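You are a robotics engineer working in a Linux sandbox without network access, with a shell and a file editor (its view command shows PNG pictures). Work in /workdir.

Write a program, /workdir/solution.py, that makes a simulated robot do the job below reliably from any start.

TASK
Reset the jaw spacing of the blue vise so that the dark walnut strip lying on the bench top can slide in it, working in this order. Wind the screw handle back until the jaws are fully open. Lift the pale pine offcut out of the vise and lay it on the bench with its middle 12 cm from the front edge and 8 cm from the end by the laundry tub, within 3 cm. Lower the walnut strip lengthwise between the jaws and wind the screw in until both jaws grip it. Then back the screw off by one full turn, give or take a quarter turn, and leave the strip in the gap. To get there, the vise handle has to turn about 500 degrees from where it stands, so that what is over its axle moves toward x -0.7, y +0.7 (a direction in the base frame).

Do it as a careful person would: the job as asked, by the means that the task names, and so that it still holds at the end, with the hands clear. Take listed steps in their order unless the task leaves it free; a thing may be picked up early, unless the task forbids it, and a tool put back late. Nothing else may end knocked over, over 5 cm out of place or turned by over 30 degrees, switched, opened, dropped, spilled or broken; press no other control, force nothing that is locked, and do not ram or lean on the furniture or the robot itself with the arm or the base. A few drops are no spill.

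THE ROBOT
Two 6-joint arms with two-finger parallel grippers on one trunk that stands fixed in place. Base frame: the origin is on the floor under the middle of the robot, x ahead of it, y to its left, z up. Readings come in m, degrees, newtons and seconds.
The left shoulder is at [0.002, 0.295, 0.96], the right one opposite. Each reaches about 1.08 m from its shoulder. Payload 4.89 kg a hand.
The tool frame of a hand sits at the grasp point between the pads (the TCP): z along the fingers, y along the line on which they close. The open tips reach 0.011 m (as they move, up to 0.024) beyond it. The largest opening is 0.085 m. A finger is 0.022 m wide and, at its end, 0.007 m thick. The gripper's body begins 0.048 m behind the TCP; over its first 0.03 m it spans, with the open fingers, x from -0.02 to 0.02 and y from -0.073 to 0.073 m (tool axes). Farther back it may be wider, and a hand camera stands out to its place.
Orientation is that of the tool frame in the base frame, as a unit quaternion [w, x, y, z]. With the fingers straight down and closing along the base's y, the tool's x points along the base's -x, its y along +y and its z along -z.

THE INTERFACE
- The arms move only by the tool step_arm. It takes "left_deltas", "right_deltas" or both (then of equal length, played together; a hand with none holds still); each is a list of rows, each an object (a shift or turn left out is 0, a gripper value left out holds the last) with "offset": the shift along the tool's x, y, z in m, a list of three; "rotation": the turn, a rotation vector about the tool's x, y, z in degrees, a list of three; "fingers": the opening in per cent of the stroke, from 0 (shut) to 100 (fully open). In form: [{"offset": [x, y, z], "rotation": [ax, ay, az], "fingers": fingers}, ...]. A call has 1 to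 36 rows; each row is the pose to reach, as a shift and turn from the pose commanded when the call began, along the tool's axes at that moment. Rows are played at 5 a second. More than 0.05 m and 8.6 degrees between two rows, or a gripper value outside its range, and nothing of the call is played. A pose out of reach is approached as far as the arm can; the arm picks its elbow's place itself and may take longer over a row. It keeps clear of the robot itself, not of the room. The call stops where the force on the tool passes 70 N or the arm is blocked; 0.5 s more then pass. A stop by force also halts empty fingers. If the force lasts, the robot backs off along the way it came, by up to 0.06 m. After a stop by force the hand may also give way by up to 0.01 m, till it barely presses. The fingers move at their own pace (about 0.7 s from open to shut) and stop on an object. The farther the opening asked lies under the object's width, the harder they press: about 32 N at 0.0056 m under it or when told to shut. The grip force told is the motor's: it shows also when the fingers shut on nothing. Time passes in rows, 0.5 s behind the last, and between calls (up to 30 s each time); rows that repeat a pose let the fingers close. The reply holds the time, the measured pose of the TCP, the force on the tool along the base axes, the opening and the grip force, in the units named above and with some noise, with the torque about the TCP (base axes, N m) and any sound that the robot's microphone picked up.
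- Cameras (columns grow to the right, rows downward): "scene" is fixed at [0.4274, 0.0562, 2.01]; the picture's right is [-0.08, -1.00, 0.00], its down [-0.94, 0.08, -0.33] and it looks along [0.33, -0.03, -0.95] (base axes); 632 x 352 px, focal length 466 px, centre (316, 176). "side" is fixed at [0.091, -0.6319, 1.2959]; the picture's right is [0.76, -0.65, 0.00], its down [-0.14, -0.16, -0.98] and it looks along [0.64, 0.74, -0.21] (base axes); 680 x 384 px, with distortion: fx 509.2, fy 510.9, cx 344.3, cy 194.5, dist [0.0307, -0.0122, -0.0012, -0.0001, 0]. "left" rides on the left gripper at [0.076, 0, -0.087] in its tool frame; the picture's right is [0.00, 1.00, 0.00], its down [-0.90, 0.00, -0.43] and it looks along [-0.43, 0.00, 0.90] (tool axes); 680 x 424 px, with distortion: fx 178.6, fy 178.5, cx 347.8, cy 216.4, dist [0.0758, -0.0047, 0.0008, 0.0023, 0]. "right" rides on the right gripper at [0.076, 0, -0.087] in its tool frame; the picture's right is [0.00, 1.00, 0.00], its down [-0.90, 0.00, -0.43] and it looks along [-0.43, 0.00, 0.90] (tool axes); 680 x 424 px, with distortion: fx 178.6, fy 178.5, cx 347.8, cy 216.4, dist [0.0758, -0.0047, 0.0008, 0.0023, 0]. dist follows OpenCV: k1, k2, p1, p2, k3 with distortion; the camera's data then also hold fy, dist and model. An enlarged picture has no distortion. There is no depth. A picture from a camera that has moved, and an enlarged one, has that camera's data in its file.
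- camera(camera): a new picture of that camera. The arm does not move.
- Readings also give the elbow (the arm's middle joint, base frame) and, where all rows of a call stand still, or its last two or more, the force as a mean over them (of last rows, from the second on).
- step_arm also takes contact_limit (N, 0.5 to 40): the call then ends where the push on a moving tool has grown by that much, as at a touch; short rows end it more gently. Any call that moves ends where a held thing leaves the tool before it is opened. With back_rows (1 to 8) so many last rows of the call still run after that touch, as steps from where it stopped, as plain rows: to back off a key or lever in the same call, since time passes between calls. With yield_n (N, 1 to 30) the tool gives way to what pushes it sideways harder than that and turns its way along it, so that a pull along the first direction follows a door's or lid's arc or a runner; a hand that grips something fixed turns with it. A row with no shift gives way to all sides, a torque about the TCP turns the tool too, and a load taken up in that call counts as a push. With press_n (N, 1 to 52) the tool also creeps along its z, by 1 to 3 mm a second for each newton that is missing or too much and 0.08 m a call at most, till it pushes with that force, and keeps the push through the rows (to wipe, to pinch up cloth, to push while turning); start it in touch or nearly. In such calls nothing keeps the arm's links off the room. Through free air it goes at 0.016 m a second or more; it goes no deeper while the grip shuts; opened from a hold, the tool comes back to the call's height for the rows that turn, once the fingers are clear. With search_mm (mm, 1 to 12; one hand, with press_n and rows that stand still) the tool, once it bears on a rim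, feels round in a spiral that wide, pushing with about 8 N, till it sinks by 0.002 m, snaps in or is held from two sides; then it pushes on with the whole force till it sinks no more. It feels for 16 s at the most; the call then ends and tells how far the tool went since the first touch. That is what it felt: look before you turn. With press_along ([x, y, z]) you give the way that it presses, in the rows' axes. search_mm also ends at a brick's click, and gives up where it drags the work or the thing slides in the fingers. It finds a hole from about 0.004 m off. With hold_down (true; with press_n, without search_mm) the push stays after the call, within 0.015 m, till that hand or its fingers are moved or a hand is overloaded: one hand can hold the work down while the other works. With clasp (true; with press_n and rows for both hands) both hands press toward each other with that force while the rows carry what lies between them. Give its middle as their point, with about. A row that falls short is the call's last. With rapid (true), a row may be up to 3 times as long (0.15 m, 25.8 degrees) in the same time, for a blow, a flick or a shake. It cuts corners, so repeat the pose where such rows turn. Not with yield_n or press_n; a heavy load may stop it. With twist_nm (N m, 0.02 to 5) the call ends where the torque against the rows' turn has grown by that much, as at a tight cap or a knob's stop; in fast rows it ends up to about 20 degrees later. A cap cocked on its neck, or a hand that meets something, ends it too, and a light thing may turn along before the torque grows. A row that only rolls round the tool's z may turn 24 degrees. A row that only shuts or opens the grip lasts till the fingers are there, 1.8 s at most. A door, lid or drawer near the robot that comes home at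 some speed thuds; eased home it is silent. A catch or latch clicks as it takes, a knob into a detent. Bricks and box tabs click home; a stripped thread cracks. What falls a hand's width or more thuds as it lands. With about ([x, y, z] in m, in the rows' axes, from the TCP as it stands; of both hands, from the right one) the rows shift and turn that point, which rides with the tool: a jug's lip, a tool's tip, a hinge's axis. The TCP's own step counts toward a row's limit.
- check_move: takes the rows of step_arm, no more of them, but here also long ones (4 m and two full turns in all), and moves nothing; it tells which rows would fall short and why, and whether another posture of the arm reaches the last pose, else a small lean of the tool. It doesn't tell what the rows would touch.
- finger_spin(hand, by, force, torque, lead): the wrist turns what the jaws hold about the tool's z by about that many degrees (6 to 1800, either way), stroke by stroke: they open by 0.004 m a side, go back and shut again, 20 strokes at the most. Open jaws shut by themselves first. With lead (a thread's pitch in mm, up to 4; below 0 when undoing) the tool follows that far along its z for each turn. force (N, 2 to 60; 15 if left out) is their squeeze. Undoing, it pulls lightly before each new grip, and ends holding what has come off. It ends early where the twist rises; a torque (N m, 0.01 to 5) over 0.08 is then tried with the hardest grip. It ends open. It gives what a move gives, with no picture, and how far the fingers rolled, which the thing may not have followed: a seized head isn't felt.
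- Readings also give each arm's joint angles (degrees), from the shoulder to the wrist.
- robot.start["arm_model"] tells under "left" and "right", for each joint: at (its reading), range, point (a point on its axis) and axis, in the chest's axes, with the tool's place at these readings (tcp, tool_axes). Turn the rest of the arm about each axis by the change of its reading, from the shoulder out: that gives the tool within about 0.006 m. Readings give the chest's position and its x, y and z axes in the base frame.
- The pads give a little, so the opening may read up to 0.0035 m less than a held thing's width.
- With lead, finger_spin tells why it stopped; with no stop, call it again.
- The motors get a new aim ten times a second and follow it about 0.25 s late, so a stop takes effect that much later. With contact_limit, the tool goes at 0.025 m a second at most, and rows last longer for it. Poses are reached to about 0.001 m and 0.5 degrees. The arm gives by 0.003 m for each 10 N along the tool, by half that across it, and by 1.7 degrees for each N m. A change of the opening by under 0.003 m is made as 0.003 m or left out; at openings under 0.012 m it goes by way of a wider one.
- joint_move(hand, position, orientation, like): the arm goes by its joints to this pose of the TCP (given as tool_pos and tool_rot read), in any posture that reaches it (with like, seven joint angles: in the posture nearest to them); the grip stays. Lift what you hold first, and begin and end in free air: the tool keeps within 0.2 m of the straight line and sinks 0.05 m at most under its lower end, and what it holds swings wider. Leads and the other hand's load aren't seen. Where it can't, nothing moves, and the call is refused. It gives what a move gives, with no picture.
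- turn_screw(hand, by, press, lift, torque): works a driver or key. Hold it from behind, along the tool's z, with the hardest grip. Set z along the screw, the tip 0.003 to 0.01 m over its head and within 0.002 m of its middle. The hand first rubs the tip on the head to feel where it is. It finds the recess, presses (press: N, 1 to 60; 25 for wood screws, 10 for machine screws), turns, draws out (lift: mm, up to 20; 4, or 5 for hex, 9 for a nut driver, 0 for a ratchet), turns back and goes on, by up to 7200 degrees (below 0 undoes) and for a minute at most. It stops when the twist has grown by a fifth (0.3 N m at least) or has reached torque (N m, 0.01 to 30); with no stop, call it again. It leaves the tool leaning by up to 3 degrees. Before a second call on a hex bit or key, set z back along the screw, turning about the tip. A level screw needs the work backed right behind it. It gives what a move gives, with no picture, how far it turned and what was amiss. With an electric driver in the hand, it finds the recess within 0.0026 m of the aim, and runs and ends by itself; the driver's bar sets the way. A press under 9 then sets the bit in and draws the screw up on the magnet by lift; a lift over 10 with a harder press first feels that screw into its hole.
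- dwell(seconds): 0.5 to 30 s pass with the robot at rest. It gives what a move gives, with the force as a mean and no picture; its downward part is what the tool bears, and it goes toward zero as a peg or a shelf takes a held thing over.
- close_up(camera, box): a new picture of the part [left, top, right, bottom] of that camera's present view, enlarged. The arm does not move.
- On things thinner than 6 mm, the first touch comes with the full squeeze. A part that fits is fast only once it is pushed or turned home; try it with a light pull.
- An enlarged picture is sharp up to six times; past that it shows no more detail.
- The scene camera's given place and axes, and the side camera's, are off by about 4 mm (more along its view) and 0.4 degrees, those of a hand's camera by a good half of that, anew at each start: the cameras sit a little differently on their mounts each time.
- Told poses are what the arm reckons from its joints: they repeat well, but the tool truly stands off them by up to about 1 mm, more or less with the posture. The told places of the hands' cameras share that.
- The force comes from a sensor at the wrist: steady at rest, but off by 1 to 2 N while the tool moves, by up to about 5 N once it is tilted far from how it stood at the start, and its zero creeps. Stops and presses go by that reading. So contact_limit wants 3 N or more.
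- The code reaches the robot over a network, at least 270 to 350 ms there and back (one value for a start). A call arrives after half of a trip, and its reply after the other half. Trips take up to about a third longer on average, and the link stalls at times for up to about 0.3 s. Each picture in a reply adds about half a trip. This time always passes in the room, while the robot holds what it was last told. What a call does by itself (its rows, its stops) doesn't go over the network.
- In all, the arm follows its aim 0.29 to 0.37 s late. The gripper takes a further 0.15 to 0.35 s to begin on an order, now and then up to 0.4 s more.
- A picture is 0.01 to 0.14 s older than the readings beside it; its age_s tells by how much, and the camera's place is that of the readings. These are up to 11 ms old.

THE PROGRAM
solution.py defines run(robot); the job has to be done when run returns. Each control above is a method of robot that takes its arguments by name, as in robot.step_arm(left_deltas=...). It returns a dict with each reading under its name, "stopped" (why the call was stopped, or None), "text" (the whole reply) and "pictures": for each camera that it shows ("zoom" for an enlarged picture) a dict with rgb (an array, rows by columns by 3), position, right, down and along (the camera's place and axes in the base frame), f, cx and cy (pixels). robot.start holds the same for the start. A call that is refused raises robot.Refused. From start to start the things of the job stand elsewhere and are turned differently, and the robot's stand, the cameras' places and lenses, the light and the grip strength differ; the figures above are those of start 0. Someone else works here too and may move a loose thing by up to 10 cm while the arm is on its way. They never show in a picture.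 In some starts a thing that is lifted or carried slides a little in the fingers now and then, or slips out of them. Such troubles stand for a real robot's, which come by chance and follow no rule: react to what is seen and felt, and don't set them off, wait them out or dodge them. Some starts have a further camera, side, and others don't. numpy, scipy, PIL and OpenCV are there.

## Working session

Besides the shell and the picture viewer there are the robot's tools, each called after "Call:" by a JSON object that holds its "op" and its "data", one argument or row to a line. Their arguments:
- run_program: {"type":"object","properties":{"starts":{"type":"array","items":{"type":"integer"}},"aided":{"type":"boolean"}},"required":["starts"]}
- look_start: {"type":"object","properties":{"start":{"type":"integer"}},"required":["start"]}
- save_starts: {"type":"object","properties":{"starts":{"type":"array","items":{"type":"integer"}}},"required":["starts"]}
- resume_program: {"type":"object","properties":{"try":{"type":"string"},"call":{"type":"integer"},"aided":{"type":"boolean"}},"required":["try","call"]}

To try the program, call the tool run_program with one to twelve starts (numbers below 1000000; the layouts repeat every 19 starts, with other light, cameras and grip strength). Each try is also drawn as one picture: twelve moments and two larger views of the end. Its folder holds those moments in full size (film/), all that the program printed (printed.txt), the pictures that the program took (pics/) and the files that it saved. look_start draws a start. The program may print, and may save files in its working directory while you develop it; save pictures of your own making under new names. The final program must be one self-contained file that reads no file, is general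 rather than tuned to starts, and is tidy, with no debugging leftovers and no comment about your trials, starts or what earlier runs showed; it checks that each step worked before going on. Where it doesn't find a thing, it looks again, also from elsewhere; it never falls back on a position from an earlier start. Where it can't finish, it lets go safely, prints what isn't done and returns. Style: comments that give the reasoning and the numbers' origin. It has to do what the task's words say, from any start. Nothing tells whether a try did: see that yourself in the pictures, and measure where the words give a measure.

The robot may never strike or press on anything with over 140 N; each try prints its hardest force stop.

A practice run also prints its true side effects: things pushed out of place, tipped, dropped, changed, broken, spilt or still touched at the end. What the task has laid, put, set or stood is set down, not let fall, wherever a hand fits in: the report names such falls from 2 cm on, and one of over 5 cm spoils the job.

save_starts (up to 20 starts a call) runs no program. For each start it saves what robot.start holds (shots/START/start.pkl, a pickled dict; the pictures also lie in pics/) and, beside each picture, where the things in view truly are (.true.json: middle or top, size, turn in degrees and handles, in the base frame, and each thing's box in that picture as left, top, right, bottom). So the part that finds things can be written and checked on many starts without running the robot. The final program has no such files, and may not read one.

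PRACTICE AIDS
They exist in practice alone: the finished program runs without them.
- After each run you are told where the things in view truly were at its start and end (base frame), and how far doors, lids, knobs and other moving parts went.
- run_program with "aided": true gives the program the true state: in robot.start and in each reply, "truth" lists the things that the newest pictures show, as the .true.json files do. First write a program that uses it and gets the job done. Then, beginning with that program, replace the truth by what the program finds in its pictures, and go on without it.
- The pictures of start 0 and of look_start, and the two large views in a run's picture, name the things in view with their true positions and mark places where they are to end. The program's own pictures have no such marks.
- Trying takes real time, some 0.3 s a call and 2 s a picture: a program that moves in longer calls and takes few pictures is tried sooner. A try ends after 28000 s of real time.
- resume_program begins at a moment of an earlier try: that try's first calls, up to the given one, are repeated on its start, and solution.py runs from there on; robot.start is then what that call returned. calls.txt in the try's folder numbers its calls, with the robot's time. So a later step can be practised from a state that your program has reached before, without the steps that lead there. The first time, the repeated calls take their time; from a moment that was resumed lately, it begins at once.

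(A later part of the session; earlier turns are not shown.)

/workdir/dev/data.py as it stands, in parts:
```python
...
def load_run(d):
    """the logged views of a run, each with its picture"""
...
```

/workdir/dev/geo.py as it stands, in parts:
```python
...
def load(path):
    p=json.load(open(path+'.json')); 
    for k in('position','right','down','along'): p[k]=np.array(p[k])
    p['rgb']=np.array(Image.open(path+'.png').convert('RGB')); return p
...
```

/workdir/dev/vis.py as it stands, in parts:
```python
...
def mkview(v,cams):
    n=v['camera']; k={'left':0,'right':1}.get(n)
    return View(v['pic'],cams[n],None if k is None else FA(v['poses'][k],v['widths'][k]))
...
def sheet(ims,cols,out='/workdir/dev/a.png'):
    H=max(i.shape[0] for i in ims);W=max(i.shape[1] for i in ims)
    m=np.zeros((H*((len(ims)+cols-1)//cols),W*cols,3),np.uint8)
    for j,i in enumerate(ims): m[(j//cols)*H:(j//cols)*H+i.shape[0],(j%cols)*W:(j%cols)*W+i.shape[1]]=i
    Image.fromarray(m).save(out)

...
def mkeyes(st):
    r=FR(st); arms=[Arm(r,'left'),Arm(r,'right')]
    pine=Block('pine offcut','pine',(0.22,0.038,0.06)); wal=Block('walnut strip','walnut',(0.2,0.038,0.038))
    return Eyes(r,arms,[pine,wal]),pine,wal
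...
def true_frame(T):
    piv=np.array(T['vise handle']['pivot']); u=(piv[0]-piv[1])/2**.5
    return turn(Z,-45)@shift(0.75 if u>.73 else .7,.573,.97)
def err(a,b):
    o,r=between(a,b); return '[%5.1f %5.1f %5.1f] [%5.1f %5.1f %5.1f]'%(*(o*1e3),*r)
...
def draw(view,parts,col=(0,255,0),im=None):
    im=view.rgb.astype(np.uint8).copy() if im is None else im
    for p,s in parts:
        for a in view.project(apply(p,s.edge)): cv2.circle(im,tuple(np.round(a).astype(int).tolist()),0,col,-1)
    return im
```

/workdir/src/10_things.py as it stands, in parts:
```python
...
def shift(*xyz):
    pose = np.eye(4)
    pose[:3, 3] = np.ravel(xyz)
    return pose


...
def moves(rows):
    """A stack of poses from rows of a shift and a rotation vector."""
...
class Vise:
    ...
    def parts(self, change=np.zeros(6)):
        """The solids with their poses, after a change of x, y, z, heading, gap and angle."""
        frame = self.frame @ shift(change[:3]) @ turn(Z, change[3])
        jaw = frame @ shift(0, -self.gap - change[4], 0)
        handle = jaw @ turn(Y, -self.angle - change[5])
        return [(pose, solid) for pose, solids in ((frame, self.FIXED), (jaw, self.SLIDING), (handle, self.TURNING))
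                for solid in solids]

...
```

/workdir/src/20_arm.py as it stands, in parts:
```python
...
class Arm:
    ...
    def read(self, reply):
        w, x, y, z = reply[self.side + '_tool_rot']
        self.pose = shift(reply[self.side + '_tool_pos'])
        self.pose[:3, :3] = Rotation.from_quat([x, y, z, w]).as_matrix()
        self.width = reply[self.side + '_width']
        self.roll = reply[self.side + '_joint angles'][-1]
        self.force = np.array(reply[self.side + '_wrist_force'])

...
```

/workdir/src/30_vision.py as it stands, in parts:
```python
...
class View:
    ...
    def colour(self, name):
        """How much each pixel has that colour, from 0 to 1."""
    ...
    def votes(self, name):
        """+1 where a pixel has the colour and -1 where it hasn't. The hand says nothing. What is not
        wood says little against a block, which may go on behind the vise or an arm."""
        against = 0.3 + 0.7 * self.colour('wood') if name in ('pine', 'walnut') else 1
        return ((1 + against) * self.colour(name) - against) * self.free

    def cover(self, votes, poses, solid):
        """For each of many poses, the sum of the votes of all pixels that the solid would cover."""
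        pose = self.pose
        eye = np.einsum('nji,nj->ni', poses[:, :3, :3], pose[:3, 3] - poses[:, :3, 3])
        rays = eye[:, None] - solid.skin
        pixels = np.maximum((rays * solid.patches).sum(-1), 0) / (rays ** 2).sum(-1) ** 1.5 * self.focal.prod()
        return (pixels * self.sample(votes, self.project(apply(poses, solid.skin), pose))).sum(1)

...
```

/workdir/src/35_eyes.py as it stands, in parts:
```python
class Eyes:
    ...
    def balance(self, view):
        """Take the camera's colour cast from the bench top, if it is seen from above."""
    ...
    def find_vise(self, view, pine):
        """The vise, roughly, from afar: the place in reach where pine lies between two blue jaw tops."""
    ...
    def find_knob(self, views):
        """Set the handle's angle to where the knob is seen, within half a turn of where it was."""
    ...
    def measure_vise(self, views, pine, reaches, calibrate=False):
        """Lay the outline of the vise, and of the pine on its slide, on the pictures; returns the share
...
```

```bash
cd /workdir; cat src/40_crank.py src/50_plan.py
```

```text
# ---------------------------------------------------------------- the crank

class Crank:
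    """The right hand at the vise's handle.

    The knob is fast on its bar and would roll out of a hand that only circles. So the hand rolls
    along with it and closes along the knob's path: one pad pushes, and a small error in the
    circle only lets the knob creep across the pads. At the wrist's end the hand takes a new grip.
    """
    OPEN = 0.045            # 14 mm of room on each side of the 17 mm knob
    DEPTH = 0.010           # TCP past the knob's end: the tips then stay 10 mm off the bar
    ROLL_END = 166          # the last joint ends at 175 degrees
    ARC = 64                # a call's turn; in a longer one the running force swings far enough to stop it
    STOP_FORCE = 12         # the screw runs at about 6 N

    def __init__(self, arm, vise):
        self.arm, self.vise, self.flip = arm, vise, 0

    def pose(self, angle, back=0.0):
        vise = self.vise
        out = vise.gap + (angle - vise.angle) / 360 * vise.PITCH + vise.KNOB_END - self.DEPTH + back
        return vise.frame @ turn(Y, -angle) @ shift(vise.CRANK, -out, 0) @ turn(X, -90) @ turn(Z, self.flip)

    def room(self, way):
        """How far the wrist can follow the knob in that direction (+1 opens, -1 shuts)."""
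        roll = self.arm.solve(self.pose(self.vise.angle)[None])[1][0]
        return self.ROLL_END + way * self.arm.sense * roll if abs(roll) < self.ROLL_END + 3 else 0

    def choose_grip(self, way):
        rooms = []
        for self.flip in (0, 180):
            rooms.append(self.room(way))
        self.flip = 180 * int(np.argmax(rooms))

    def follow(self):
        """The gripped knob is where the pads are."""
        x, _, z = self.vise.local(self.arm.pose)[:3, 3]
        self.vise.turned_to(self.vise.angle + wrap(np.degrees(np.arctan2(z, x)) - self.vise.angle))

    def holding(self):
        return 0.013 < self.arm.width < 0.022

    def take(self, way, boxes):
        self.choose_grip(way)
        at_knob = self.pose(self.vise.angle)
        if not self.arm.travel(self.pose(self.vise.angle, back=0.06), boxes, self.OPEN):
            raise Trouble('the right hand has no clear way to the handle')
        if self.arm.play(self.arm.line(self.arm.pose, at_knob, 0.005), contact_limit=4):
            return False
        self.arm.fingers(0)
        return self.holding()

    def regrip(self, way):
        arm, before = self.arm, self.flip
        arm.fingers(self.OPEN)
        here = self.pose(self.vise.angle)
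        arm.play([here])
        self.choose_grip(way)
        if self.flip != before:
            # Half a turn toward the middle of the joint's range, in rows that only roll.
            arm.play([arm.pose @ turn(Z, -arm.sense * np.sign(arm.roll) * 179 * k / 8) for k in range(1, 9)])
            arm.play([self.pose(self.vise.angle)])
        arm.fingers(0)

    def release(self):
        self.arm.fingers(self.OPEN)
        self.arm.play(self.arm.line(self.arm.pose, self.arm.pose @ shift(0, 0, -0.07)))

    def arc(self, by, row=8, **options):
        start = self.vise.angle
        count = int(np.ceil(abs(by) / row))
        stop = self.arm.play([self.pose(start + by * k / count) for k in range(1, count + 1)], loaded=True, **options)
        self.follow()
        return stop

    def blocked(self, way):
        """Lead the knob by 7 degrees, which the arm's give turns into about 17 N, or 1 N m.

        A free screw follows to within 3 degrees; at a stop it stays, and is now hand-tight.
        """
        before = self.vise.angle
        self.arc(7 * way, row=1.5)
        stuck = self.holding() and way * (self.vise.angle - before) < 2
        self.arm.play([self.pose(self.vise.angle)], loaded=True)
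        return stuck

    def wind(self, goal):
        """Turn the gripped knob to the angle goal. Returns 'there', 'blocked' or 'lost'."""
        way = np.sign(goal - self.vise.angle)
        for _ in range(60):
            left = way * (goal - self.vise.angle)
            if not self.holding():
                return 'lost'
            if left < 5:
                return 'there'
            if self.room(way) < 25:
                self.regrip(way)
                continue
            # 8 degrees of the wrist's range are kept for trying a stop.
            if self.arc(way * min(left, self.ARC, self.room(way) - 8), contact_limit=self.STOP_FORCE):
                if self.holding() and self.blocked(way):
                    return 'blocked'
        return 'lost'


# ---------------------------------------------------------------- planning for the left hand

class Planner:
    """Finds grips and ways for the wood.

    The jaws hide the middle of a block in the vise, so there it is held by one end. The bench lies
    at the edge of the arm's reach, so the hand has to lean outward; it leans along the block, which
    keeps the pads flat on its sides.

    margin is asked for on top of the least room and reach. A plan made with a margin still holds
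    without it when the next look shows things a little differently.
    """
    SIDE_ROOM = 0.012       # between each open pad and the wood
    TIGHT = 0.002           # least room at a grip, where all places are freshly measured
    LOOSE = 0.018           # least room under way

    def __init__(self, arm, vise, blocks, margin):
        self.arm, self.vise, self.blocks, self.margin = arm, vise, blocks, margin

    def boxes(self, without=None):
        """Everything solid, the bench first."""
        others = [block.box() for block in self.blocks if block is not without and block.pose is not None]
        return self.vise.boxes() + self.vise.clutter + others

    def opening(self, block):
        return min(block.size[1] + 2 * self.SIDE_ROOM, STROKE)

    def room(self, poses, block, opening):
        """The hand's room at each pose, less the margin. The bench top is left out of that as long as
        the hand is clear of it, since the fingertips come near it at every grip."""
        bench, *rest = self.boxes(block)
        poses = np.asarray(poses)
        room = np.full(len(poses), -1.0)
        able = self.arm.solve(poses)[0] >= REACH_SPARE + self.margin
        able[able] = self.arm.clearance(poses[able], [bench], opening) >= min(self.margin, 0) + 0.002
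        room[able] = self.arm.clearance(poses[able], rest, opening) - self.margin
        return room

    def load_room(self, poses, block, held):
        points = apply(np.asarray(poses) @ held, block.outline())
        return np.min([box_distance(points, *box).min(1) for box in self.boxes(block)], axis=0)

    def passable(self, way, block, opening, room):
        return self.room(way, block, opening).min() >= room and self.arm.steady(way)

    @staticmethod
    def holds(block):
        """The tool poses in the block's frame that are worth trying, and how good each is by itself.

        A hold nearer the middle has less to bear against the block's weight, and an upright hand has
        more lean left to make up for a slip.
        """
        length, _, height = block.size
        # The TCP stays 29 mm or more over the block's foot, so that the tips miss what it lies on.
        level = max(height / 2 - 0.022, 0.029 - height / 2)
        insets = (0.014, 0.02, 0.028, 0.036, 0.055, 0.075, 0.1, 0.125, 0.15)
        hands = [(leaning(lean, ahead), lean) for lean in range(10, 66, 5) for ahead in (False, True)]
        spots = [(turn(Z, end) @ shift(inset - length / 2, 0, level), min(inset, length - inset))
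                 for end in (0, 180) for inset in insets]
        poses = [spot @ hand for spot, _ in spots for hand, _ in hands]
        worth = [0.3 * min(inset, 0.036) + 0.02 * inset - 2e-5 * lean for _, inset in spots for _, lean in hands]
        return np.array(poses), np.array(worth)

    def ease(self, tools, block, opening):
        """How well the hand fits at each pose: room and spare reach, up to what is ample."""
        room = self.room(tools, block, opening)
        ease = np.minimum(room, 0.01) + 0.3 * np.minimum(self.arm.solve(tools)[0], 0.03)
        return np.where(room >= self.TIGHT, ease, -np.inf)

    def over(self, grip):
        """The pose from which a grip is looked at and gone to."""
        return self.arm.in_reach(shift(0, 0, 0.07) @ grip @ shift(0, 0, -0.03))

    def near(self, grip):
        """The last pose on the way to a grip at which the tips are still above the wood."""
        return self.arm.in_reach(shift(0, 0, 0.045) @ grip @ shift(0, 0, -0.005))

    def can_descend(self, block, grip):
        way = self.arm.line(self.over(grip), self.near(grip)) + self.arm.line(self.near(grip), grip, 0.008)
        return self.passable([self.over(grip)] + way, block, self.opening(block), self.TIGHT)

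    def raised(self, tool, rise):
        """The way straight up, bent toward the shoulder where the reach runs out."""
        return [self.arm.in_reach(p) for p in self.arm.line(tool, shift(0, 0, rise) @ tool, 0.015)]

    def carry(self, block, tool, held, goal):
        """The way that takes a block, held at the pose held in the tool frame, from the tool pose to
        straight over its goal, as low as is clear: (way up, way across), or None."""
        arm, width = self.arm, block.size[1]
        end = goal @ np.linalg.inv(held)
        if self.room([end], block, self.opening(block))[0] < self.TIGHT:        # room to let go
            return None
        # The block goes down straight from where it is clear of whatever stands beside its goal.
        shaft = np.array([shift(0, 0, rise) @ end for rise in np.arange(0.005, 0.22, 0.01)])
        hand, load = self.room(shaft, block, width), self.load_room(shaft, block, held)
        clear = (np.minimum(hand, load) >= self.LOOSE + 0.002) & (np.arange(len(shaft)) >= 3)
        top = np.argmax(clear)
        if not clear[top] or min(hand[:top].min(), load[:top].min()) < 0 or not arm.steady(shaft[:top + 1]):
            return None
        above = shaft[top]
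        for height in np.arange(above[2, 3], above[2, 3] + 0.18, 0.015):
            up = self.raised(tool, max(height - tool[2, 3], 0))
            down = self.raised(above, max(up[-1][2, 3] - above[2, 3], 0))[::-1]
            across = [arm.in_reach(p) for p in arm.line(up[-1], down[0])] + down[1:] + [above]
            # The way up starts in touch, so it only must not go deeper into anything.
            start = min(self.load_room([tool], block, held)[0], 0) - 0.002
            if (self.passable(up + across, block, width, min(self.room([tool], block, width)[0], 0))
                    and self.load_room(up, block, held).min() >= start
                    and min(self.room(across, block, width).min(),
                            self.load_room(across, block, held).min()) >= self.LOOSE):
                return up, across
        return None

    def delivery(self, block, tool, held, goals):
        """The first goal that the held block can be taken to, either end first, and the way there."""
        for goal in goals:
            for end in (goal, goal @ turn(Z, 180)):
                way = self.carry(block, tool, held, end)
                if way:
                    return end, way
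        return None

    def transfer(self, block, pose, goals):
        """The best grip that takes the block from pose to one of the goals, and that goal; or None."""
        holds, worth = self.holds(block)
        opening = self.opening(block)
        worth = worth + self.ease(pose @ holds, block, opening)
        holds, worth = holds[worth > -1], worth[worth > -1]
        if not len(holds):
            return None
        ends = [goal @ turn(Z, half) for goal in goals for half in (0, 180)]
        table = np.array([worth + self.ease(end @ holds, block, opening) for end in ends])
        table -= 0.001 * (np.arange(len(ends)) // 2)[:, None]       # goals come in the order of preference
        rolls = np.array([self.arm.solve(p @ holds)[1] for p in [pose] + ends])
        table[np.abs(rolls[1:] - rolls[0]) > 180] = -np.inf         # the last joint's end lies between
        for best in np.argsort(-table, axis=None)[:24]:
            i, j = np.unravel_index(best, table.shape)
            grip = pose @ holds[j]
            if (table[i, j] > -1 and self.can_descend(block, grip)
                    and self.carry(block, grip, np.linalg.inv(holds[j]), ends[i])):
                return grip, ends[i]
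        return None

    def lying(self, block, x, y, angle):
        """The block's pose on the bench at a place and heading in the vise's frame."""
        return self.vise.frame @ shift(x, y, self.vise.BENCH + block.size[2] / 2) @ turn(Z, angle)

    def has_room(self, block, pose, room):
        """Whether the block could lie there: on the bench and that far from everything else."""
        points = apply(pose, block.outline())
        x, y, _ = apply(np.linalg.inv(self.vise.frame), points).T
        if x.min() < self.vise.end - 0.02 or y.min() < self.vise.front - 0.02:      # an end may stand over
            return False
        return all(box_distance(points, *box).min() >= room for box in self.boxes(block)[1:])

    def waysides(self, block, pose):
        """Free places on the bench, those nearest to a pose first."""
        local = self.vise.local(pose)
        steps = np.arange(-0.18, 0.181, 0.03)
        moves = sorted(itertools.product(steps, steps, range(-75, 91, 15)),
                       key=lambda m: np.hypot(m[0], m[1]) + abs(m[2]) * 0.001)
        for dx, dy, twist in moves:
            place = self.lying(block, local[0, 3] + dx, local[1, 3] + dy, heading(local) + twist)
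            if self.has_room(block, place, 0.02):
                yield place

    def relay(self, block, pose, goals):
        """Where no one grip suits both ends: a grip, and a wayside at which to change it; or None."""
        if self.ease(pose @ self.holds(block)[0], block, self.opening(block)).max() < -1:
            return None
        # The block comes to lie at the wayside only about as meant, hence the wider margin.
        later = Planner(self.arm, self.vise, self.blocks, self.margin + 0.004)
        useful = (place for place in self.waysides(block, pose) if later.transfer(block, place, goals))
        for place in itertools.islice(useful, 40):
            found = self.transfer(block, pose, [place])
            if found:
                return found
        return None

    def swing(self, block, pose, goals):
        """For a block that lies across the arm's line too far out for any grip: the least turn that
        brings it in reach. The shut fingertips press on one end and draw it in, while the other end
        stays about where it is. Returns the tool's poses, or None."""
        length, _, height = block.size
        options = []
        for end, way_round in itertools.product((0, 180), (1, -1)):
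            frame = pose @ turn(Z, end)                     # its +x end is the one that is moved
            pivot = frame @ shift(-0.55 * length, 0, 0)     # friction at the tips puts it past the end
            spot = apply(frame, [[length / 2 - 0.02, 0, height / 2]])
            swings = [pivot @ turn(Z, way_round * by) @ np.linalg.inv(pivot) for by in np.arange(0, 80, 2.5)]
            free = list(itertools.takewhile(lambda s: self.has_room(block, s @ frame, 0.004), swings[3:]))
            options += [(count, swings, spot) for count in range(7, len(free) + 2, 2)]
        for onward in (self.transfer, self.relay):
            for count, swings, spot in sorted(options, key=lambda option: option[0]):
                way = self.pressing(block, apply(np.array(swings[:count]), spot)[:, 0])
                # Tried 5 degrees short, since the turn only comes out about as meant.
                if way and onward(block, swings[count - 3] @ pose, goals):
                    return way
        return None

    def pressing(self, block, path):
        """Tool poses, all turned alike, that keep the shut tips on a path of points; or None."""
        out = path[0] - self.arm.base
        for lean, skew, ahead in itertools.product(range(30, 66, 5), (-10, -20, 0, 10), (True, False)):
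            # What touches is the tips' lower edge: 24 mm past the TCP and half a finger's width aside.
            hand = (turn(Z, np.degrees(np.arctan2(out[1], out[0])) + skew) @ leaning(lean, ahead)
                    @ shift(0.011 if ahead else -0.011, 0, -0.024))
            way = [shift(point) @ hand for point in path]
            if self.passable(way, block, 0, self.TIGHT) and self.passable(
                    [self.over(way[0]), way[0], way[-1], self.over(way[-1])], block, 0, self.TIGHT):
                return way
        return None
```

```bash
cd /workdir; cat src/60_job.py; for f in dev/vis.py dev/data.py dev/stub.py dev/t8.py dev/t6.py; do echo "#### $f"; cat $f; done
```

```text
# ---------------------------------------------------------------- the job

class Job:
    def __init__(self, robot):
        self.robot = robot
        self.left, self.right = Arm(robot, 'left'), Arm(robot, 'right')
        self.home = {arm: arm.pose for arm in (self.left, self.right)}
        self.eyes = Eyes(robot, self.left, self.right)
        self.pine = Block('pine offcut', (0.22, 0.038, 0.06))
        self.walnut = Block('walnut strip', (0.2, 0.038, 0.038))
        self.vise = self.crank = self.plan = None
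        self.load = None            # the block in the left hand
        self.clamped_at = None      # the handle's angle when the jaws gripped the strip

    def view_from(self, arm, pose):
        """A picture from a tool pose in the vise's frame, or None if the hand can't get there."""
        if arm.travel(arm.in_reach(self.vise.frame @ pose), self.plan.boxes(), STROKE):
            return self.eyes.look(arm)
        return None

    def survey(self):
        eyes = self.eyes
        self.vise = eyes.find_vise()
        self.crank = Crank(self.right, self.vise)
        self.wary, self.bold, self.plan = (Planner(self.left, self.vise, [self.pine, self.walnut], margin)
                                           for margin in (0.003, 0.0, -0.002))
        scene = eyes.look('scene')
        for block in self.plan.blocks:
            eyes.find(block, [scene])
        front = shift(0, -0.29, 0.05) @ turn(X, -90)
        self.view_from(self.left, shift(-0.16, 0.02, 0.2) @ turn(Z, 70) @ leaning(20, False))
        self.view_from(self.right, shift(0.03, 0, 0) @ front @ turn(Z, 0))
        self.view_from(self.right, shift(0, 0, -0.02) @ front @ turn(Z, 90))
        self.view_from(self.right, shift(-0.03, 0, 0) @ front @ turn(Z, 180))
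        self.view_from(self.left, shift(-0.08, -0.024, 0.17) @ leaning(30, True))
        self.view_from(self.left, shift(-0.05, -0.024, 0.17) @ leaning(35, False))

    def wind(self, by):
        """Take the knob and turn it by that angle or until it is blocked, which is then told."""
        goal = self.vise.angle + by
        for _ in range(4):
            outcome = 'lost'
            if self.crank.take(np.sign(goal - self.vise.angle), self.plan.boxes()):
                outcome = self.crank.wind(goal)
            print('wind', outcome, self.vise.angle, self.right.width)
            self.crank.release()
            self.eyes.look(self.right)
            if outcome != 'lost':
                return outcome == 'blocked'
        raise Trouble('the right hand does not keep hold of the handle')

    def open_vise(self):
        self.wind(1500)
        self.view_from(self.right, shift(0, -0.29, 0.03) @ turn(X, -90) @ turn(Z, 90))

    def locate(self, block):
        if not self.eyes.find(block, [self.eyes.look(self.left), self.eyes.look('scene')]):
            raise Trouble(f'the {block.name} is nowhere to be seen')

    def holding(self, block):
        return abs(self.left.width - block.size[1]) < 0.006

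    def arrive(self, block, tool, opening):
        """Bring the hand over a tool pose on the block, and look whether the block still lies as it
        did. Returns the small shift that it is now seen to have, or None after a larger one."""
        before = block.pose
        if not self.left.travel(self.plan.over(tool), self.plan.boxes(), opening):
            raise Trouble(f'the left hand has no clear way to the {block.name}')
        self.locate(block)
        return self.shifted(block, before)

    @staticmethod
    def shifted(block, before):
        offset, spin = between(before, block.pose)
        print('shifted', np.round(offset, 4), np.round(spin, 1))
        return block.pose @ np.linalg.inv(before) if np.linalg.norm(offset) < 0.012 and np.linalg.norm(spin) < 5 else None

    def pick(self, block, grip):
        arm, plan = self.left, self.plan
        change = self.arrive(block, grip, plan.opening(block))
        if change is None:
            return False
        grip = change @ grip
        if not plan.can_descend(block, grip):
            return False
        arm.play(arm.line(arm.pose, plan.near(grip)))
        before = block.pose
        self.locate(block)
        change = self.shifted(block, before)
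        if change is not None:
            stop = arm.play(arm.line(arm.pose, change @ grip, 0.005), contact_limit=4)
            if not stop:
                arm.fingers(0)
                print('gripped', arm.width)
                if self.holding(block):
                    self.load = block
                    return True
        self.withdraw(block)
        return False

    def withdraw(self, block):
        arm = self.left
        arm.fingers(self.plan.opening(block))
        self.load = None
        near, over = self.plan.near(arm.pose), self.plan.over(arm.pose)
        arm.play(arm.line(arm.pose, near, 0.012) + arm.line(near, over))

    def in_hand(self, block, held):
        """The block's pose in the tool frame as the hand camera now sees it, or None if it is gone."""
        view = self.eyes.look(self.left)
        if not self.holding(block):
            print('LOST', self.left.width)
            return None
        new = self.eyes.in_hand(block, view, held)
        print('in hand', self.left.width, *[np.round(v, 4) for v in between(held, new)])
        return new

    def put(self, block, goals):
        arm, plan = self.left, self.plan
        held = np.linalg.solve(arm.pose, block.pose)
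        goal, (up, _) = plan.delivery(block, arm.pose, held, goals)
        print('up', arm.play(up))
        for _ in range(4):
            held = self.in_hand(block, held)
            if held is None:
                break
            if np.linalg.norm((arm.pose @ held - goal)[:2, 3]) > 0.003:
                found = plan.delivery(block, arm.pose, held, goals)
                if found is None:
                    raise Trouble('no delivery')
                goal, (up, across) = found
                print('across', arm.play(up + across))
                continue
            end = goal @ np.linalg.inv(held)
            stop = arm.play(arm.line(arm.pose, shift(0, 0, -0.008) @ end, 0.005), contact_limit=4)
            print('down', stop, np.round(arm.pose[:3, 3] - end[:3, 3], 4))
            held = self.in_hand(block, held)
            break
        self.withdraw(block)

    def draw_in(self, block, way):
        arm = self.left
        change = self.arrive(block, way[0], 0)
        if change is None:
            return
        way = [arm.in_reach(change @ pose) for pose in way]
        arm.play(arm.line(arm.pose, shift(0, 0, 0.015) @ way[0]))
        if arm.play(arm.line(arm.pose, shift(0, 0, -0.008) @ way[0], 0.003), contact_limit=3):
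            level = shift(0, 0, arm.pose[2, 3] - way[0][2, 3])
            arm.play([arm.pose] * 3 + [level @ pose for pose in way], press_n=6, press_along=(-arm.pose[2, :3]).tolist())
        arm.play(self.plan.raised(arm.pose, 0.07))

    def bring(self, block, goals, arrived):
        for _ in range(8):
            self.locate(block)
            if arrived():
                return
            for method, planner in itertools.product((Planner.transfer, Planner.relay, Planner.swing), (self.wary, self.bold)):
                found = method(planner, block, block.pose, goals)
                if found:
                    break
            else:
                raise Trouble(f'the {block.name} lies where the hand can not take it')
            print(block.name, method.__name__, planner.margin)
            if method is Planner.swing:
                self.draw_in(block, found)
            elif self.pick(block, found[0]):
                self.put(block, [found[1]] + goals)
        raise Trouble(f'the {block.name} did not get to its place')

    def lay_pine(self):
        vise, pine = self.vise, self.pine
        goals = [self.plan.lying(pine, vise.end + 0.08, vise.front + 0.12, 120)]
        self.bring(pine, goals, lambda: np.linalg.norm((pine.pose - goals[0])[:3, 3]) < 0.015)
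        self.view_from(self.left, shift(-0.08, -0.024, 0.15) @ leaning(35, True))

    def seat_walnut(self):
        vise, walnut = self.vise, self.walnut
        goals = [vise.frame @ shift(dx, -vise.gap / 2, vise.FLOOR + walnut.size[2] / 2) for dx in (0, -0.004, -0.008, -0.012)]
        self.bring(walnut, goals, lambda: np.linalg.norm((walnut.pose - goals[0])[:3, 3]) < 0.02)
        self.eyes.look(self.right)

    def clamp(self):
        self.wind(-1000)
        self.eyes.look(self.left)

    def back_off(self):
        self.wind(360)
        self.eyes.look(self.left)
        self.eyes.look('scene')


def run(robot):
    job = Job(robot)
    try:
        for step in (job.survey, job.open_vise, job.lay_pine, job.seat_walnut, job.clamp, job.back_off):
            job.eyes.tag = step.__name__
            step()
    except Trouble as trouble:
        print('Not done:', trouble)
    finally:
        job.eyes.dump()
#### dev/vis.py
import sys; sys.path.insert(0,'/workdir/dev'); from data import *
import time
np.set_printoptions(precision=4,suppress=True,linewidth=200)
def src(*names): return ''.join(open('/workdir/src/'+f).read() for f in names)
exec(src('10_things.py','20_arm.py','30_vision.py','35_eyes.py'))
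class FA:
    def __init__(s,pose,width): s.pose,s.width=pose,width
def mkview(v,cams):
    n=v['camera']; k={'left':0,'right':1}.get(n)
    return View(v['pic'],cams[n],None if k is None else FA(v['poses'][k],v['widths'][k]))
def newcams(): return dict(left=Camera(0.0025,0.25),right=Camera(0.0025,0.25),scene=Camera(0.0045,0.4),side=Camera(0.0045,0.4))
def sheet(ims,cols,out='/workdir/dev/a.png'):
    H=max(i.shape[0] for i in ims);W=max(i.shape[1] for i in ims)
    m=np.zeros((H*((len(ims)+cols-1)//cols),W*cols,3),np.uint8)
    for j,i in enumerate(ims): m[(j//cols)*H:(j//cols)*H+i.shape[0],(j%cols)*W:(j%cols)*W+i.shape[1]]=i
    Image.fromarray(m).save(out)

class FR:
    def __init__(s,start): s.start=start
def mkeyes(st):
    r=FR(st); arms=[Arm(r,'left'),Arm(r,'right')]
    pine=Block('pine offcut','pine',(0.22,0.038,0.06)); wal=Block('walnut strip','walnut',(0.2,0.038,0.038))
    return Eyes(r,arms,[pine,wal]),pine,wal
def truth_of(s):
    T={}
    for f in glob.glob(f'/workdir/shots/{s}/pics/*.true.json'):
        d=json.load(open(f)); d=d if isinstance(d,list) else d.get('things',d)
        T.update({x['name']:x for x in d})
    return T
def true_frame(T):
    piv=np.array(T['vise handle']['pivot']); u=(piv[0]-piv[1])/2**.5
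    return turn(Z,-45)@shift(0.75 if u>.73 else .7,.573,.97)
def err(a,b):
    o,r=between(a,b); return '[%5.1f %5.1f %5.1f] [%5.1f %5.1f %5.1f]'%(*(o*1e3),*r)
def berr(x,pose):
    t=shift(x['centre'])@turn(Z,x['yaw'])
    if t[:3,0]@pose[:3,0]<0: t=t@turn(Z,180)
    return err(t,pose)
def draw(view,parts,col=(0,255,0),im=None):
    im=view.rgb.astype(np.uint8).copy() if im is None else im
    for p,s in parts:
        for a in view.project(apply(p,s.edge)): cv2.circle(im,tuple(np.round(a).astype(int).tolist()),0,col,-1)
    return im
#### dev/data.py
import pickle,glob,json,numpy as np,os
from PIL import Image
def load_run(d):
    """the logged views of a run, each with its picture"""
    log=pickle.load(open(d+'/views.pkl','rb')); files={}
    for f in sorted(glob.glob(d+'/pics/*.png')):
        a=np.array(Image.open(f).convert('RGB')); files[int(a.astype(np.int64).sum())]=(f,a)
    for v in log:
        v['file'],v['pic']['rgb']=files[v['sum']]; v['T']={x['name']:x for x in v['truth']}
    return log
#### dev/stub.py

import pickle
class Eyes:
    def __init__(self, robot, left, right):
        self.robot, self.arms, self.log, self.tag = robot, (left, right), [], ''
        self.T = {x['name']: x for x in robot.start['truth']}
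        for n, p in robot.start['pictures'].items(): self.note(n, p, robot.start, 'start')
    def note(self, name, p, reply, tag):
        self.log.append(dict(camera=name, tag=tag, pic={k: v for k, v in p.items() if k != 'rgb'}, sum=int(p['rgb'].astype(np.int64).sum()),
                             truth=reply.get('truth', []), poses=[a.pose for a in self.arms], widths=[a.width for a in self.arms], reply={k: v for k, v in reply.items() if k not in ('pictures', 'truth', 'text')}))
    def dump(self): pickle.dump(self.log, open('views.pkl', 'wb'))
    def look(self, arm):
        name = arm if isinstance(arm, str) else arm.side
        r = self.robot.camera(camera=name)
        self.note(name, r['pictures'][name], r, self.tag)
        return {x['name']: x for x in r.get('truth', [])}
    def find_vise(self):
        piv = np.array(self.T['vise handle']['pivot'])
        v = Vise(shift(piv) @ turn(Z, -45) @ shift(0, 0.1053, 0)); v.gap = 0.0401; v.angle = 720 - self.T['vise handle']['now']
        v.front = 0.52 - 0.5734; v.end = 0.45 - (piv[0] - piv[1]) * .7071
        return v
    def find(self, block, views):
        for v in views:
            x = v.get(block.name.split()[0] + ' offcut')
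            if x:
                print('   ', block.name[:4], x['centre'], x['yaw'], x['tilt'], x.get('foot_top_z'))
                pose = shift(x['centre']) @ turn(Z, x['yaw'])
                if block.pose is not None and pose[:3, 0] @ block.pose[:3, 0] < 0: pose = pose @ turn(Z, 180)
                block.pose = pose
                return True
        return False
    def left_t(self): return self.log[-1]['reply'].get('t')
    def in_hand(self, block, view, held):
        tool = self.arms[0].pose
        block.pose = tool @ held
        self.find(block, [view])
        x = view.get(block.name.split()[0] + ' offcut')
        if x and x['tilt']:
            # the sign of the tilt: the TCP stays at about the same level in the block
            c = [block.pose @ turn(Y, s * x['tilt']) for s in (-1, 1)]
            block.pose = min(c, key=lambda p: abs(np.linalg.solve(p, tool)[2, 3] - np.linalg.inv(held)[2, 3]))
        return np.linalg.solve(tool, block.pose)
#### dev/t8.py
exec(open('/workdir/dev/vis.py').read())
ims=[]
for run in sys.argv[1:]:
    L=load_run(run); s=int(run.split('start')[1]); st=pickle.load(open(f'shots/{s%19}/start.pkl','rb')); T=L[0]['T']; F=true_frame(T)
    eyes,pine,wal=mkeyes(st); t=time.time()
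    V=[mkview(v,eyes.cameras) for v in L if v['tag']=='survey']
    eyes.find_vise(V[0],pine); vise=eyes.vise; print(run,err(F,vise.frame))
    eyes.balance(V[5]); eyes.find_knob(V[5:6]); 
    sh=eyes.measure_vise([V[0],V[5]],pine,(.025,.015,.01,.006),False); print('  ',err(F,vise.frame),sh,vise.angle%360,eyes.find_bench(V[5:6]),vise.front,vise.end)
    for v in V: eyes.balance(v)
    base=(vise.frame,vise.gap,vise.angle,pine.pose)
    for sub in ([0,1,2,3,4,5,6],[5,6],[2,4,5,6],[0,2,4,5,6]):
        vise.frame,vise.gap,vise.angle,pine.pose=base
        for c in eyes.cameras.values(): c.mount=np.zeros(6)
        W=[V[i] for i in sub]; t=time.time(); eyes.find_knob([w for w in W if w is not V[0]]); a=vise.angle%360
        sh=eyes.measure_vise(W,pine,(.01,.006,.004,.003,.003),True)
        print('  ',sub,err(F,vise.frame),'sh %.2f gap %.1f ang %.0f %.1f'%(sh,vise.gap*1e3,a,vise.angle%360),'pine',berr(T['pine offcut'],pine.pose),(eyes.doubt*1e3)[:3].round(1),(eyes.cameras['left'].mount*[1e3,1e3,1e3,1,1,1]).round(2),'%.1f'%(time.time()-t))
    print('  ',eyes.find_bench([V[1],V[5]]),vise.front,vise.end,[round(c.cast,3) for c in eyes.cameras.values()])
    vise.front,vise.end=-.053,-.25
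    eyes.find(wal,V[0]); now=499.8
    for v in L:
        if v['tag'] in('start','survey'): continue
        if 'vise handle' in v['T']:
            n=v['T']['vise handle']['now']; vise.turned_to(vise.angle+now-n); now=n
        if v['camera']=='right': continue
        w=mkview(v,eyes.cameras); eyes.balance(w)
        for b,n in((pine,'pine offcut'),(wal,'walnut offcut')):
            x=v['T'].get(n); eyes.log=[]; t=time.time()
            held=x and v['widths'][0]<.045 and abs(np.linalg.solve(v['poses'][0],shift(x['centre']))[1,3])<.003
            if held and v['camera']=='left':
                if getattr(b,'held',None) is None: b.pose=shift(x['centre'])@turn(Z,x['yaw'])@shift(.01,0,.005)@turn(Y,5)
                else: b.pose=v['poses'][0]@b.held
                ok=eyes.find_held(b,w,v['poses'][0]); b.held=np.linalg.solve(v['poses'][0],b.pose)
            elif v['camera']=='left' and v['widths'][0]<.045: continue
            else:
                b.held=None; keep=b.pose; ok=eyes.find(b,w)
            print('    ',os.path.basename(v['file']),n[:4],'seen' if x else 'unseen',ok and x and berr(x,b.pose),x and x['tilt'],json.dumps(eyes.log),'%.1f'%(time.time()-t),flush=True)
            if not held and x and (v['camera']=='scene' or not ok): b.pose=shift(x['centre'])@turn(Z,x['yaw']) if keep is None or np.linalg.norm(keep[:3,3]-x['centre'])>.01 else keep
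#### dev/t6.py
exec(open('/workdir/dev/vis.py').read())
ims=[]
for s in map(int,sys.argv[1:]):
    st=pickle.load(open(f'shots/{s}/start.pkl','rb')); T=truth_of(s); F=true_frame(T)
    eyes,pine,wal=mkeyes(st); t=time.time()
    v=View(st['pictures']['scene'],eyes.cameras['scene'])
    ok0=eyes.find_vise(v,pine); vise=eyes.vise; t1=time.time()-t
    vise.end,vise.front=(.45-(.75 if s%19==14 else .7)),-.053
    ok=eyes.find(wal,v)
    eyes.find_clutter(v)
    print(s,ok0,err(F,vise.frame),'gap %.1f'%(vise.gap*1e3),'cast %.3f'%eyes.cameras['scene'].cast,ok and berr(T['walnut offcut'],wal.pose),json.dumps(eyes.log),len(vise.clutter),'%.1f'%t1,flush=True)
    im=draw(v,vise.parts()+eyes.screens()); ims.append(draw(v,[(p,Solid(None,cuboid(*[(-h,h) for h in hs]))) for p,hs in vise.clutter],(255,0,255),im))
sheet(ims[-12:],3)
```

```bash
cd /workdir; cat > dev/t9.py <<'E'
exec(open('/workdir/dev/vis.py').read())
run=sys.argv[1]
L=load_run(run); s=int(run.split('start')[1]); st=pickle.load(open(f'shots/{s%19}/start.pkl','rb')); T=L[0]['T']; F=true_frame(T)
eyes,pine,wal=mkeyes(st)
V=[mkview(v,eyes.cameras) for v in L if v['tag']=='survey']
eyes.find_vise(V[0],pine); vise=eyes.vise
for v in V: eyes.balance(v)
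vise.frame=F; vise.gap=.0401; vise.angle=220.2
ims=[]
for v in V[1:]:
    ims.append(draw(v,vise.parts()))
    b=(v.colour('black')*255).astype(np.uint8); ims.append(np.dstack([b,b,(255-v.free*255).astype(np.uint8)]))
sheet(ims[2:8]+ims[8:12],2)
E
python dev/t9.py runs/015_start2
```

```text
(no output)
```

View /workdir/dev/a.png

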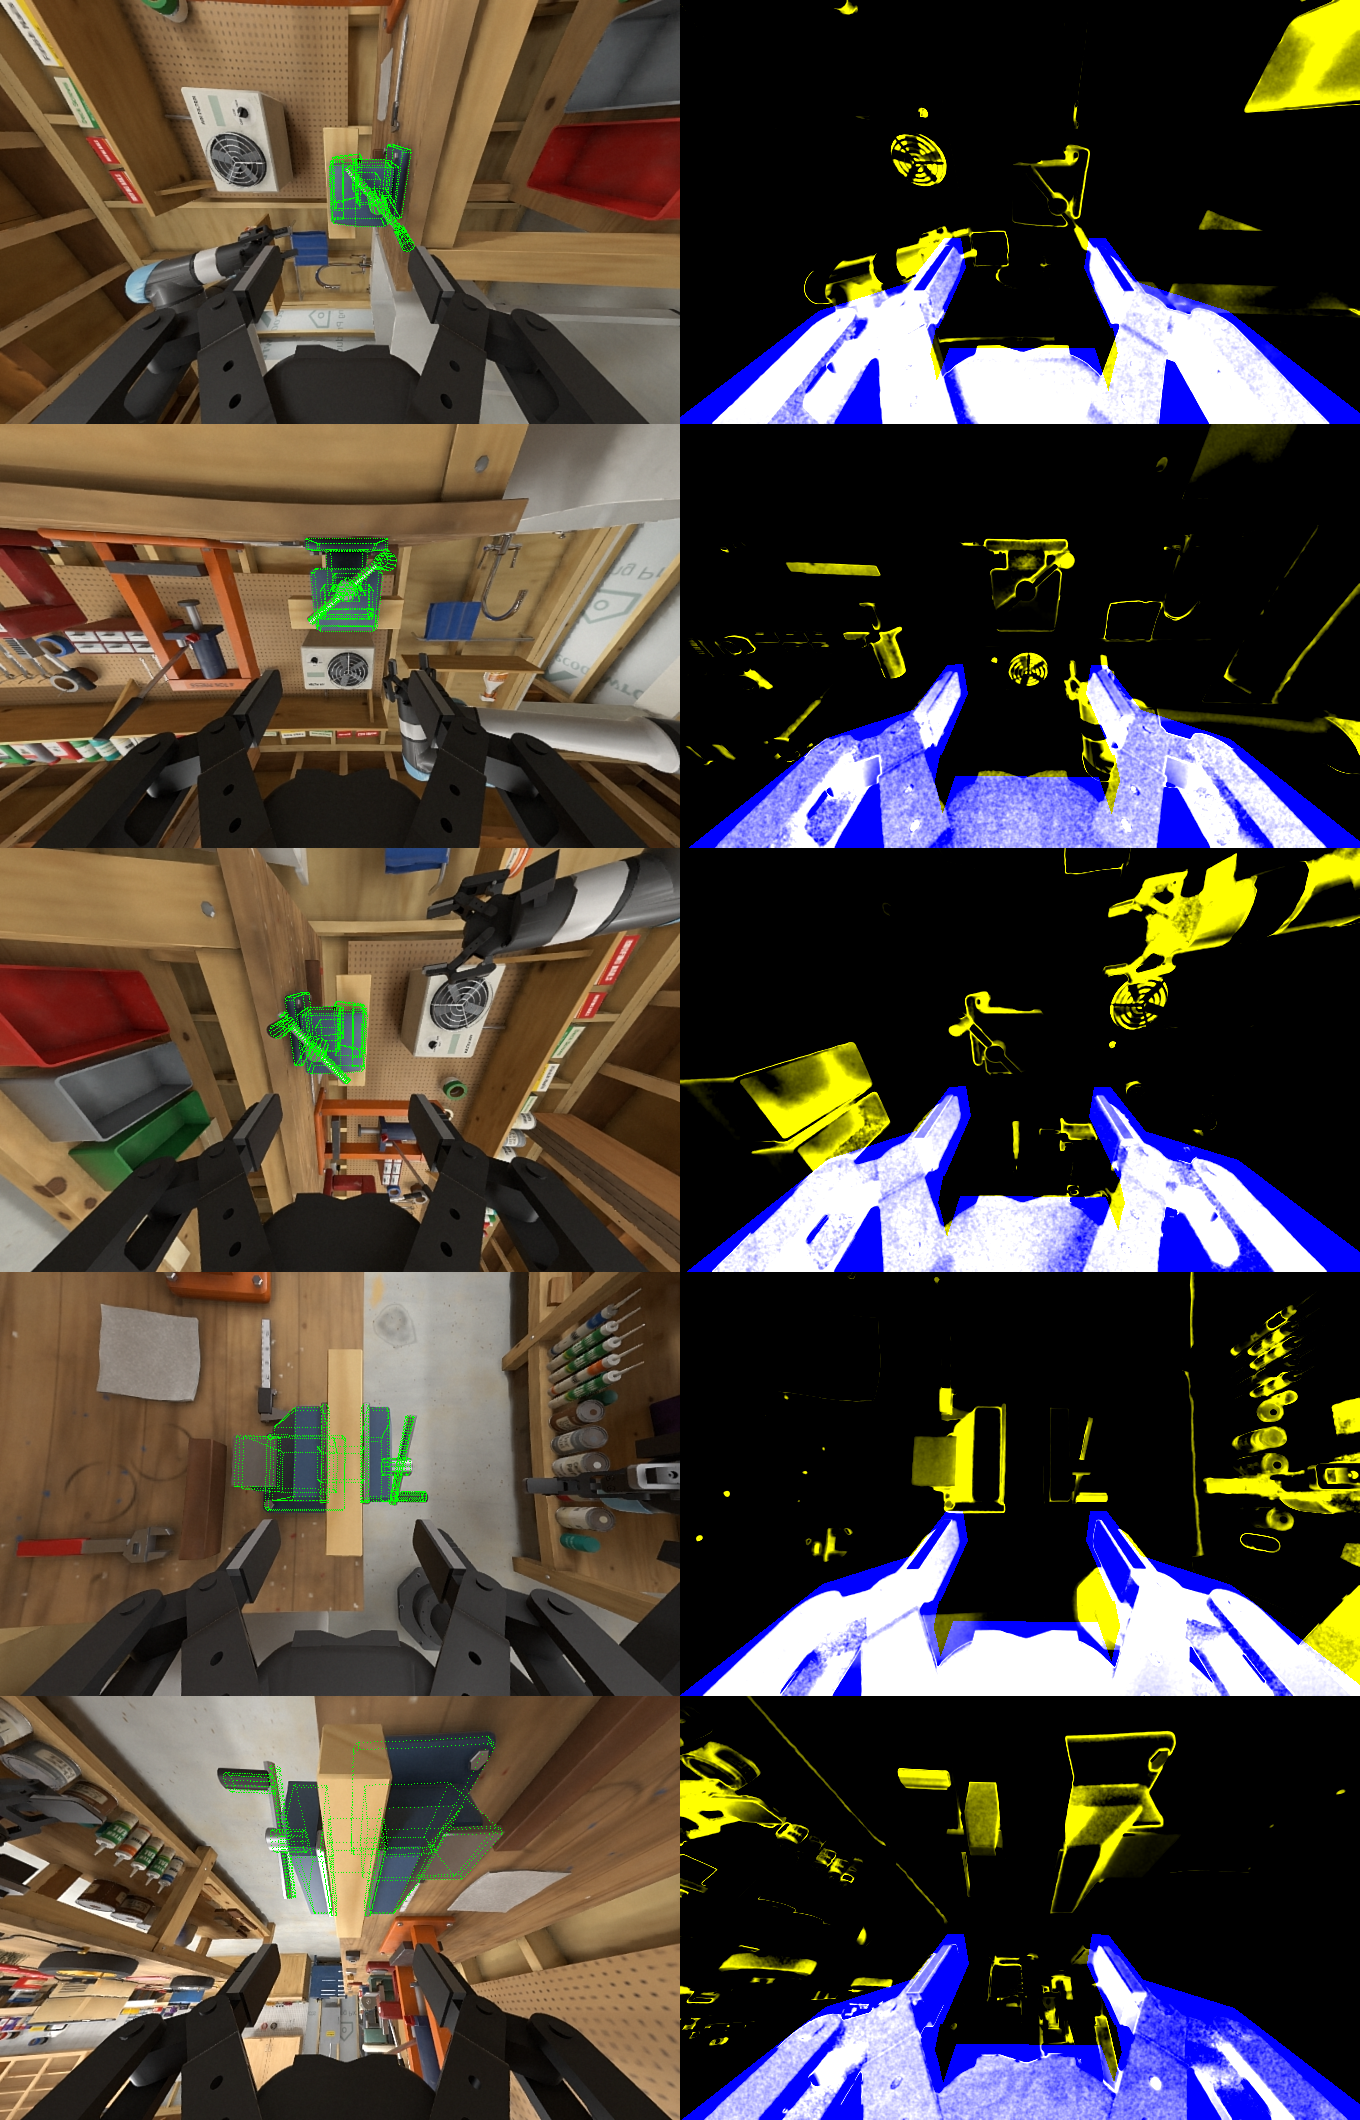

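```bash
cd /workdir; cat > dev/t9.py <<'E'
exec(open('/workdir/dev/vis.py').read())
for run in sys.argv[1:]:
    L=load_run(run); s=int(run.split('start')[1]); st=pickle.load(open(f'shots/{s%19}/start.pkl','rb')); T=L[0]['T']; F=true_frame(T)
    eyes,pine,wal=mkeyes(st)
    V=[mkview(v,eyes.cameras) for v in L if v['tag']=='survey']
    eyes.find_vise(V[0],pine); vise=eyes.vise
    for v in V: eyes.balance(v)
    def curves():
        ch=np.arange(0,360,3)
        poses = vise.frame @ shift(0, -vise.gap, 0) @ moves([(0, 0, 0, 0, -by, 0) for by in ch])
        out=[]
        for v in V[1:]:
            sc=v.cover(v.votes('black'), poses, vise.KNOB); out.append((int(ch[np.argmax(sc)]),round(float(sc.max()))))
        print('   ',err(F,vise.frame),'%.1f'%(vise.gap*1e3),out)
    curves()
    vise.angle=220
    eyes.measure_vise([V[0],V[5]],pine,(.025,.015,.01,.006),False); curves()
    vise.angle=220
    eyes.measure_vise(V,pine,(.01,.006,.004),True); curves()
    eyes.find_knob(V[1:]); print(vise.angle)
    eyes.measure_vise(V,pine,(.006,.004,.003,.003),True); curves(); print(vise.angle)
E
python dev/t9.py runs/015_start{1,2,4}
```

```text
    [  5.1  -4.4 -13.2] [  0.0  -0.0  -0.2] 41.3 [(228, 71), (210, 65), (210, 89), (204, 111), (216, 42), (219, 125)]
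    [  1.0  -0.8  -0.8] [  0.0  -0.0   0.2] 40.7 [(219, 69), (222, 66), (222, 156), (216, 174), (219, 35), (216, 80)]
    [  1.4  -0.2  -1.6] [  0.0  -0.0   0.1] 40.8 [(219, 66), (222, 65), (219, 151), (216, 171), (219, 34), (216, 91)]
219.98236208289046
    [  1.5  -0.1  -1.6] [  0.0  -0.0   0.1] 40.8 [(219, 67), (219, 65), (219, 152), (216, 171), (219, 34), (216, 90)]
219.95109905001382
    [ 14.0  11.1 -12.6] [  0.0  -0.0   0.2] 41.7 [(210, -19), (9, 44), (207, 65), (210, 19), (183, 114), (285, -68)]
    [ -2.6  -1.6  13.9] [  0.0  -0.0   0.2] 37.6 [(207, 71), (231, 41), (237, -6), (225, -41), (219, 162), (213, -76)]
    [  0.2  -1.4  -1.0] [  0.0  -0.0  -0.1] 40.6 [(222, 89), (219, 81), (222, 147), (216, 137), (219, 183), (219, 183)]
219.846852591611
    [ -0.0  -1.2  -1.5] [  0.0  -0.0  -0.1] 41.0 [(222, 91), (219, 84), (222, 143), (216, 147), (219, 183), (219, 188)]
219.963795810639
    [ -3.3  -6.5   4.5] [  0.0  -0.0  -0.4] 40.1 [(231, 70), (228, 59), (231, 160), (222, 178), (231, -10), (228, 24)]
    [ -0.7   0.7  -0.7] [  0.0  -0.0   0.3] 41.1 [(228, 88), (219, 77), (222, 148), (216, 166), (225, 12), (219, 62)]
    [  0.6   0.0  -1.3] [  0.0  -0.0   0.1] 41.0 [(222, 76), (219, 82), (222, 154), (216, 170), (222, 9), (222, 65)]
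220.299748464274
    [  0.6   0.1  -1.3] [  0.0  -0.0   0.1] 41.0 [(219, 77), (219, 81), (222, 155), (216, 171), (222, 10), (222, 67)]
220.19322897906548
```

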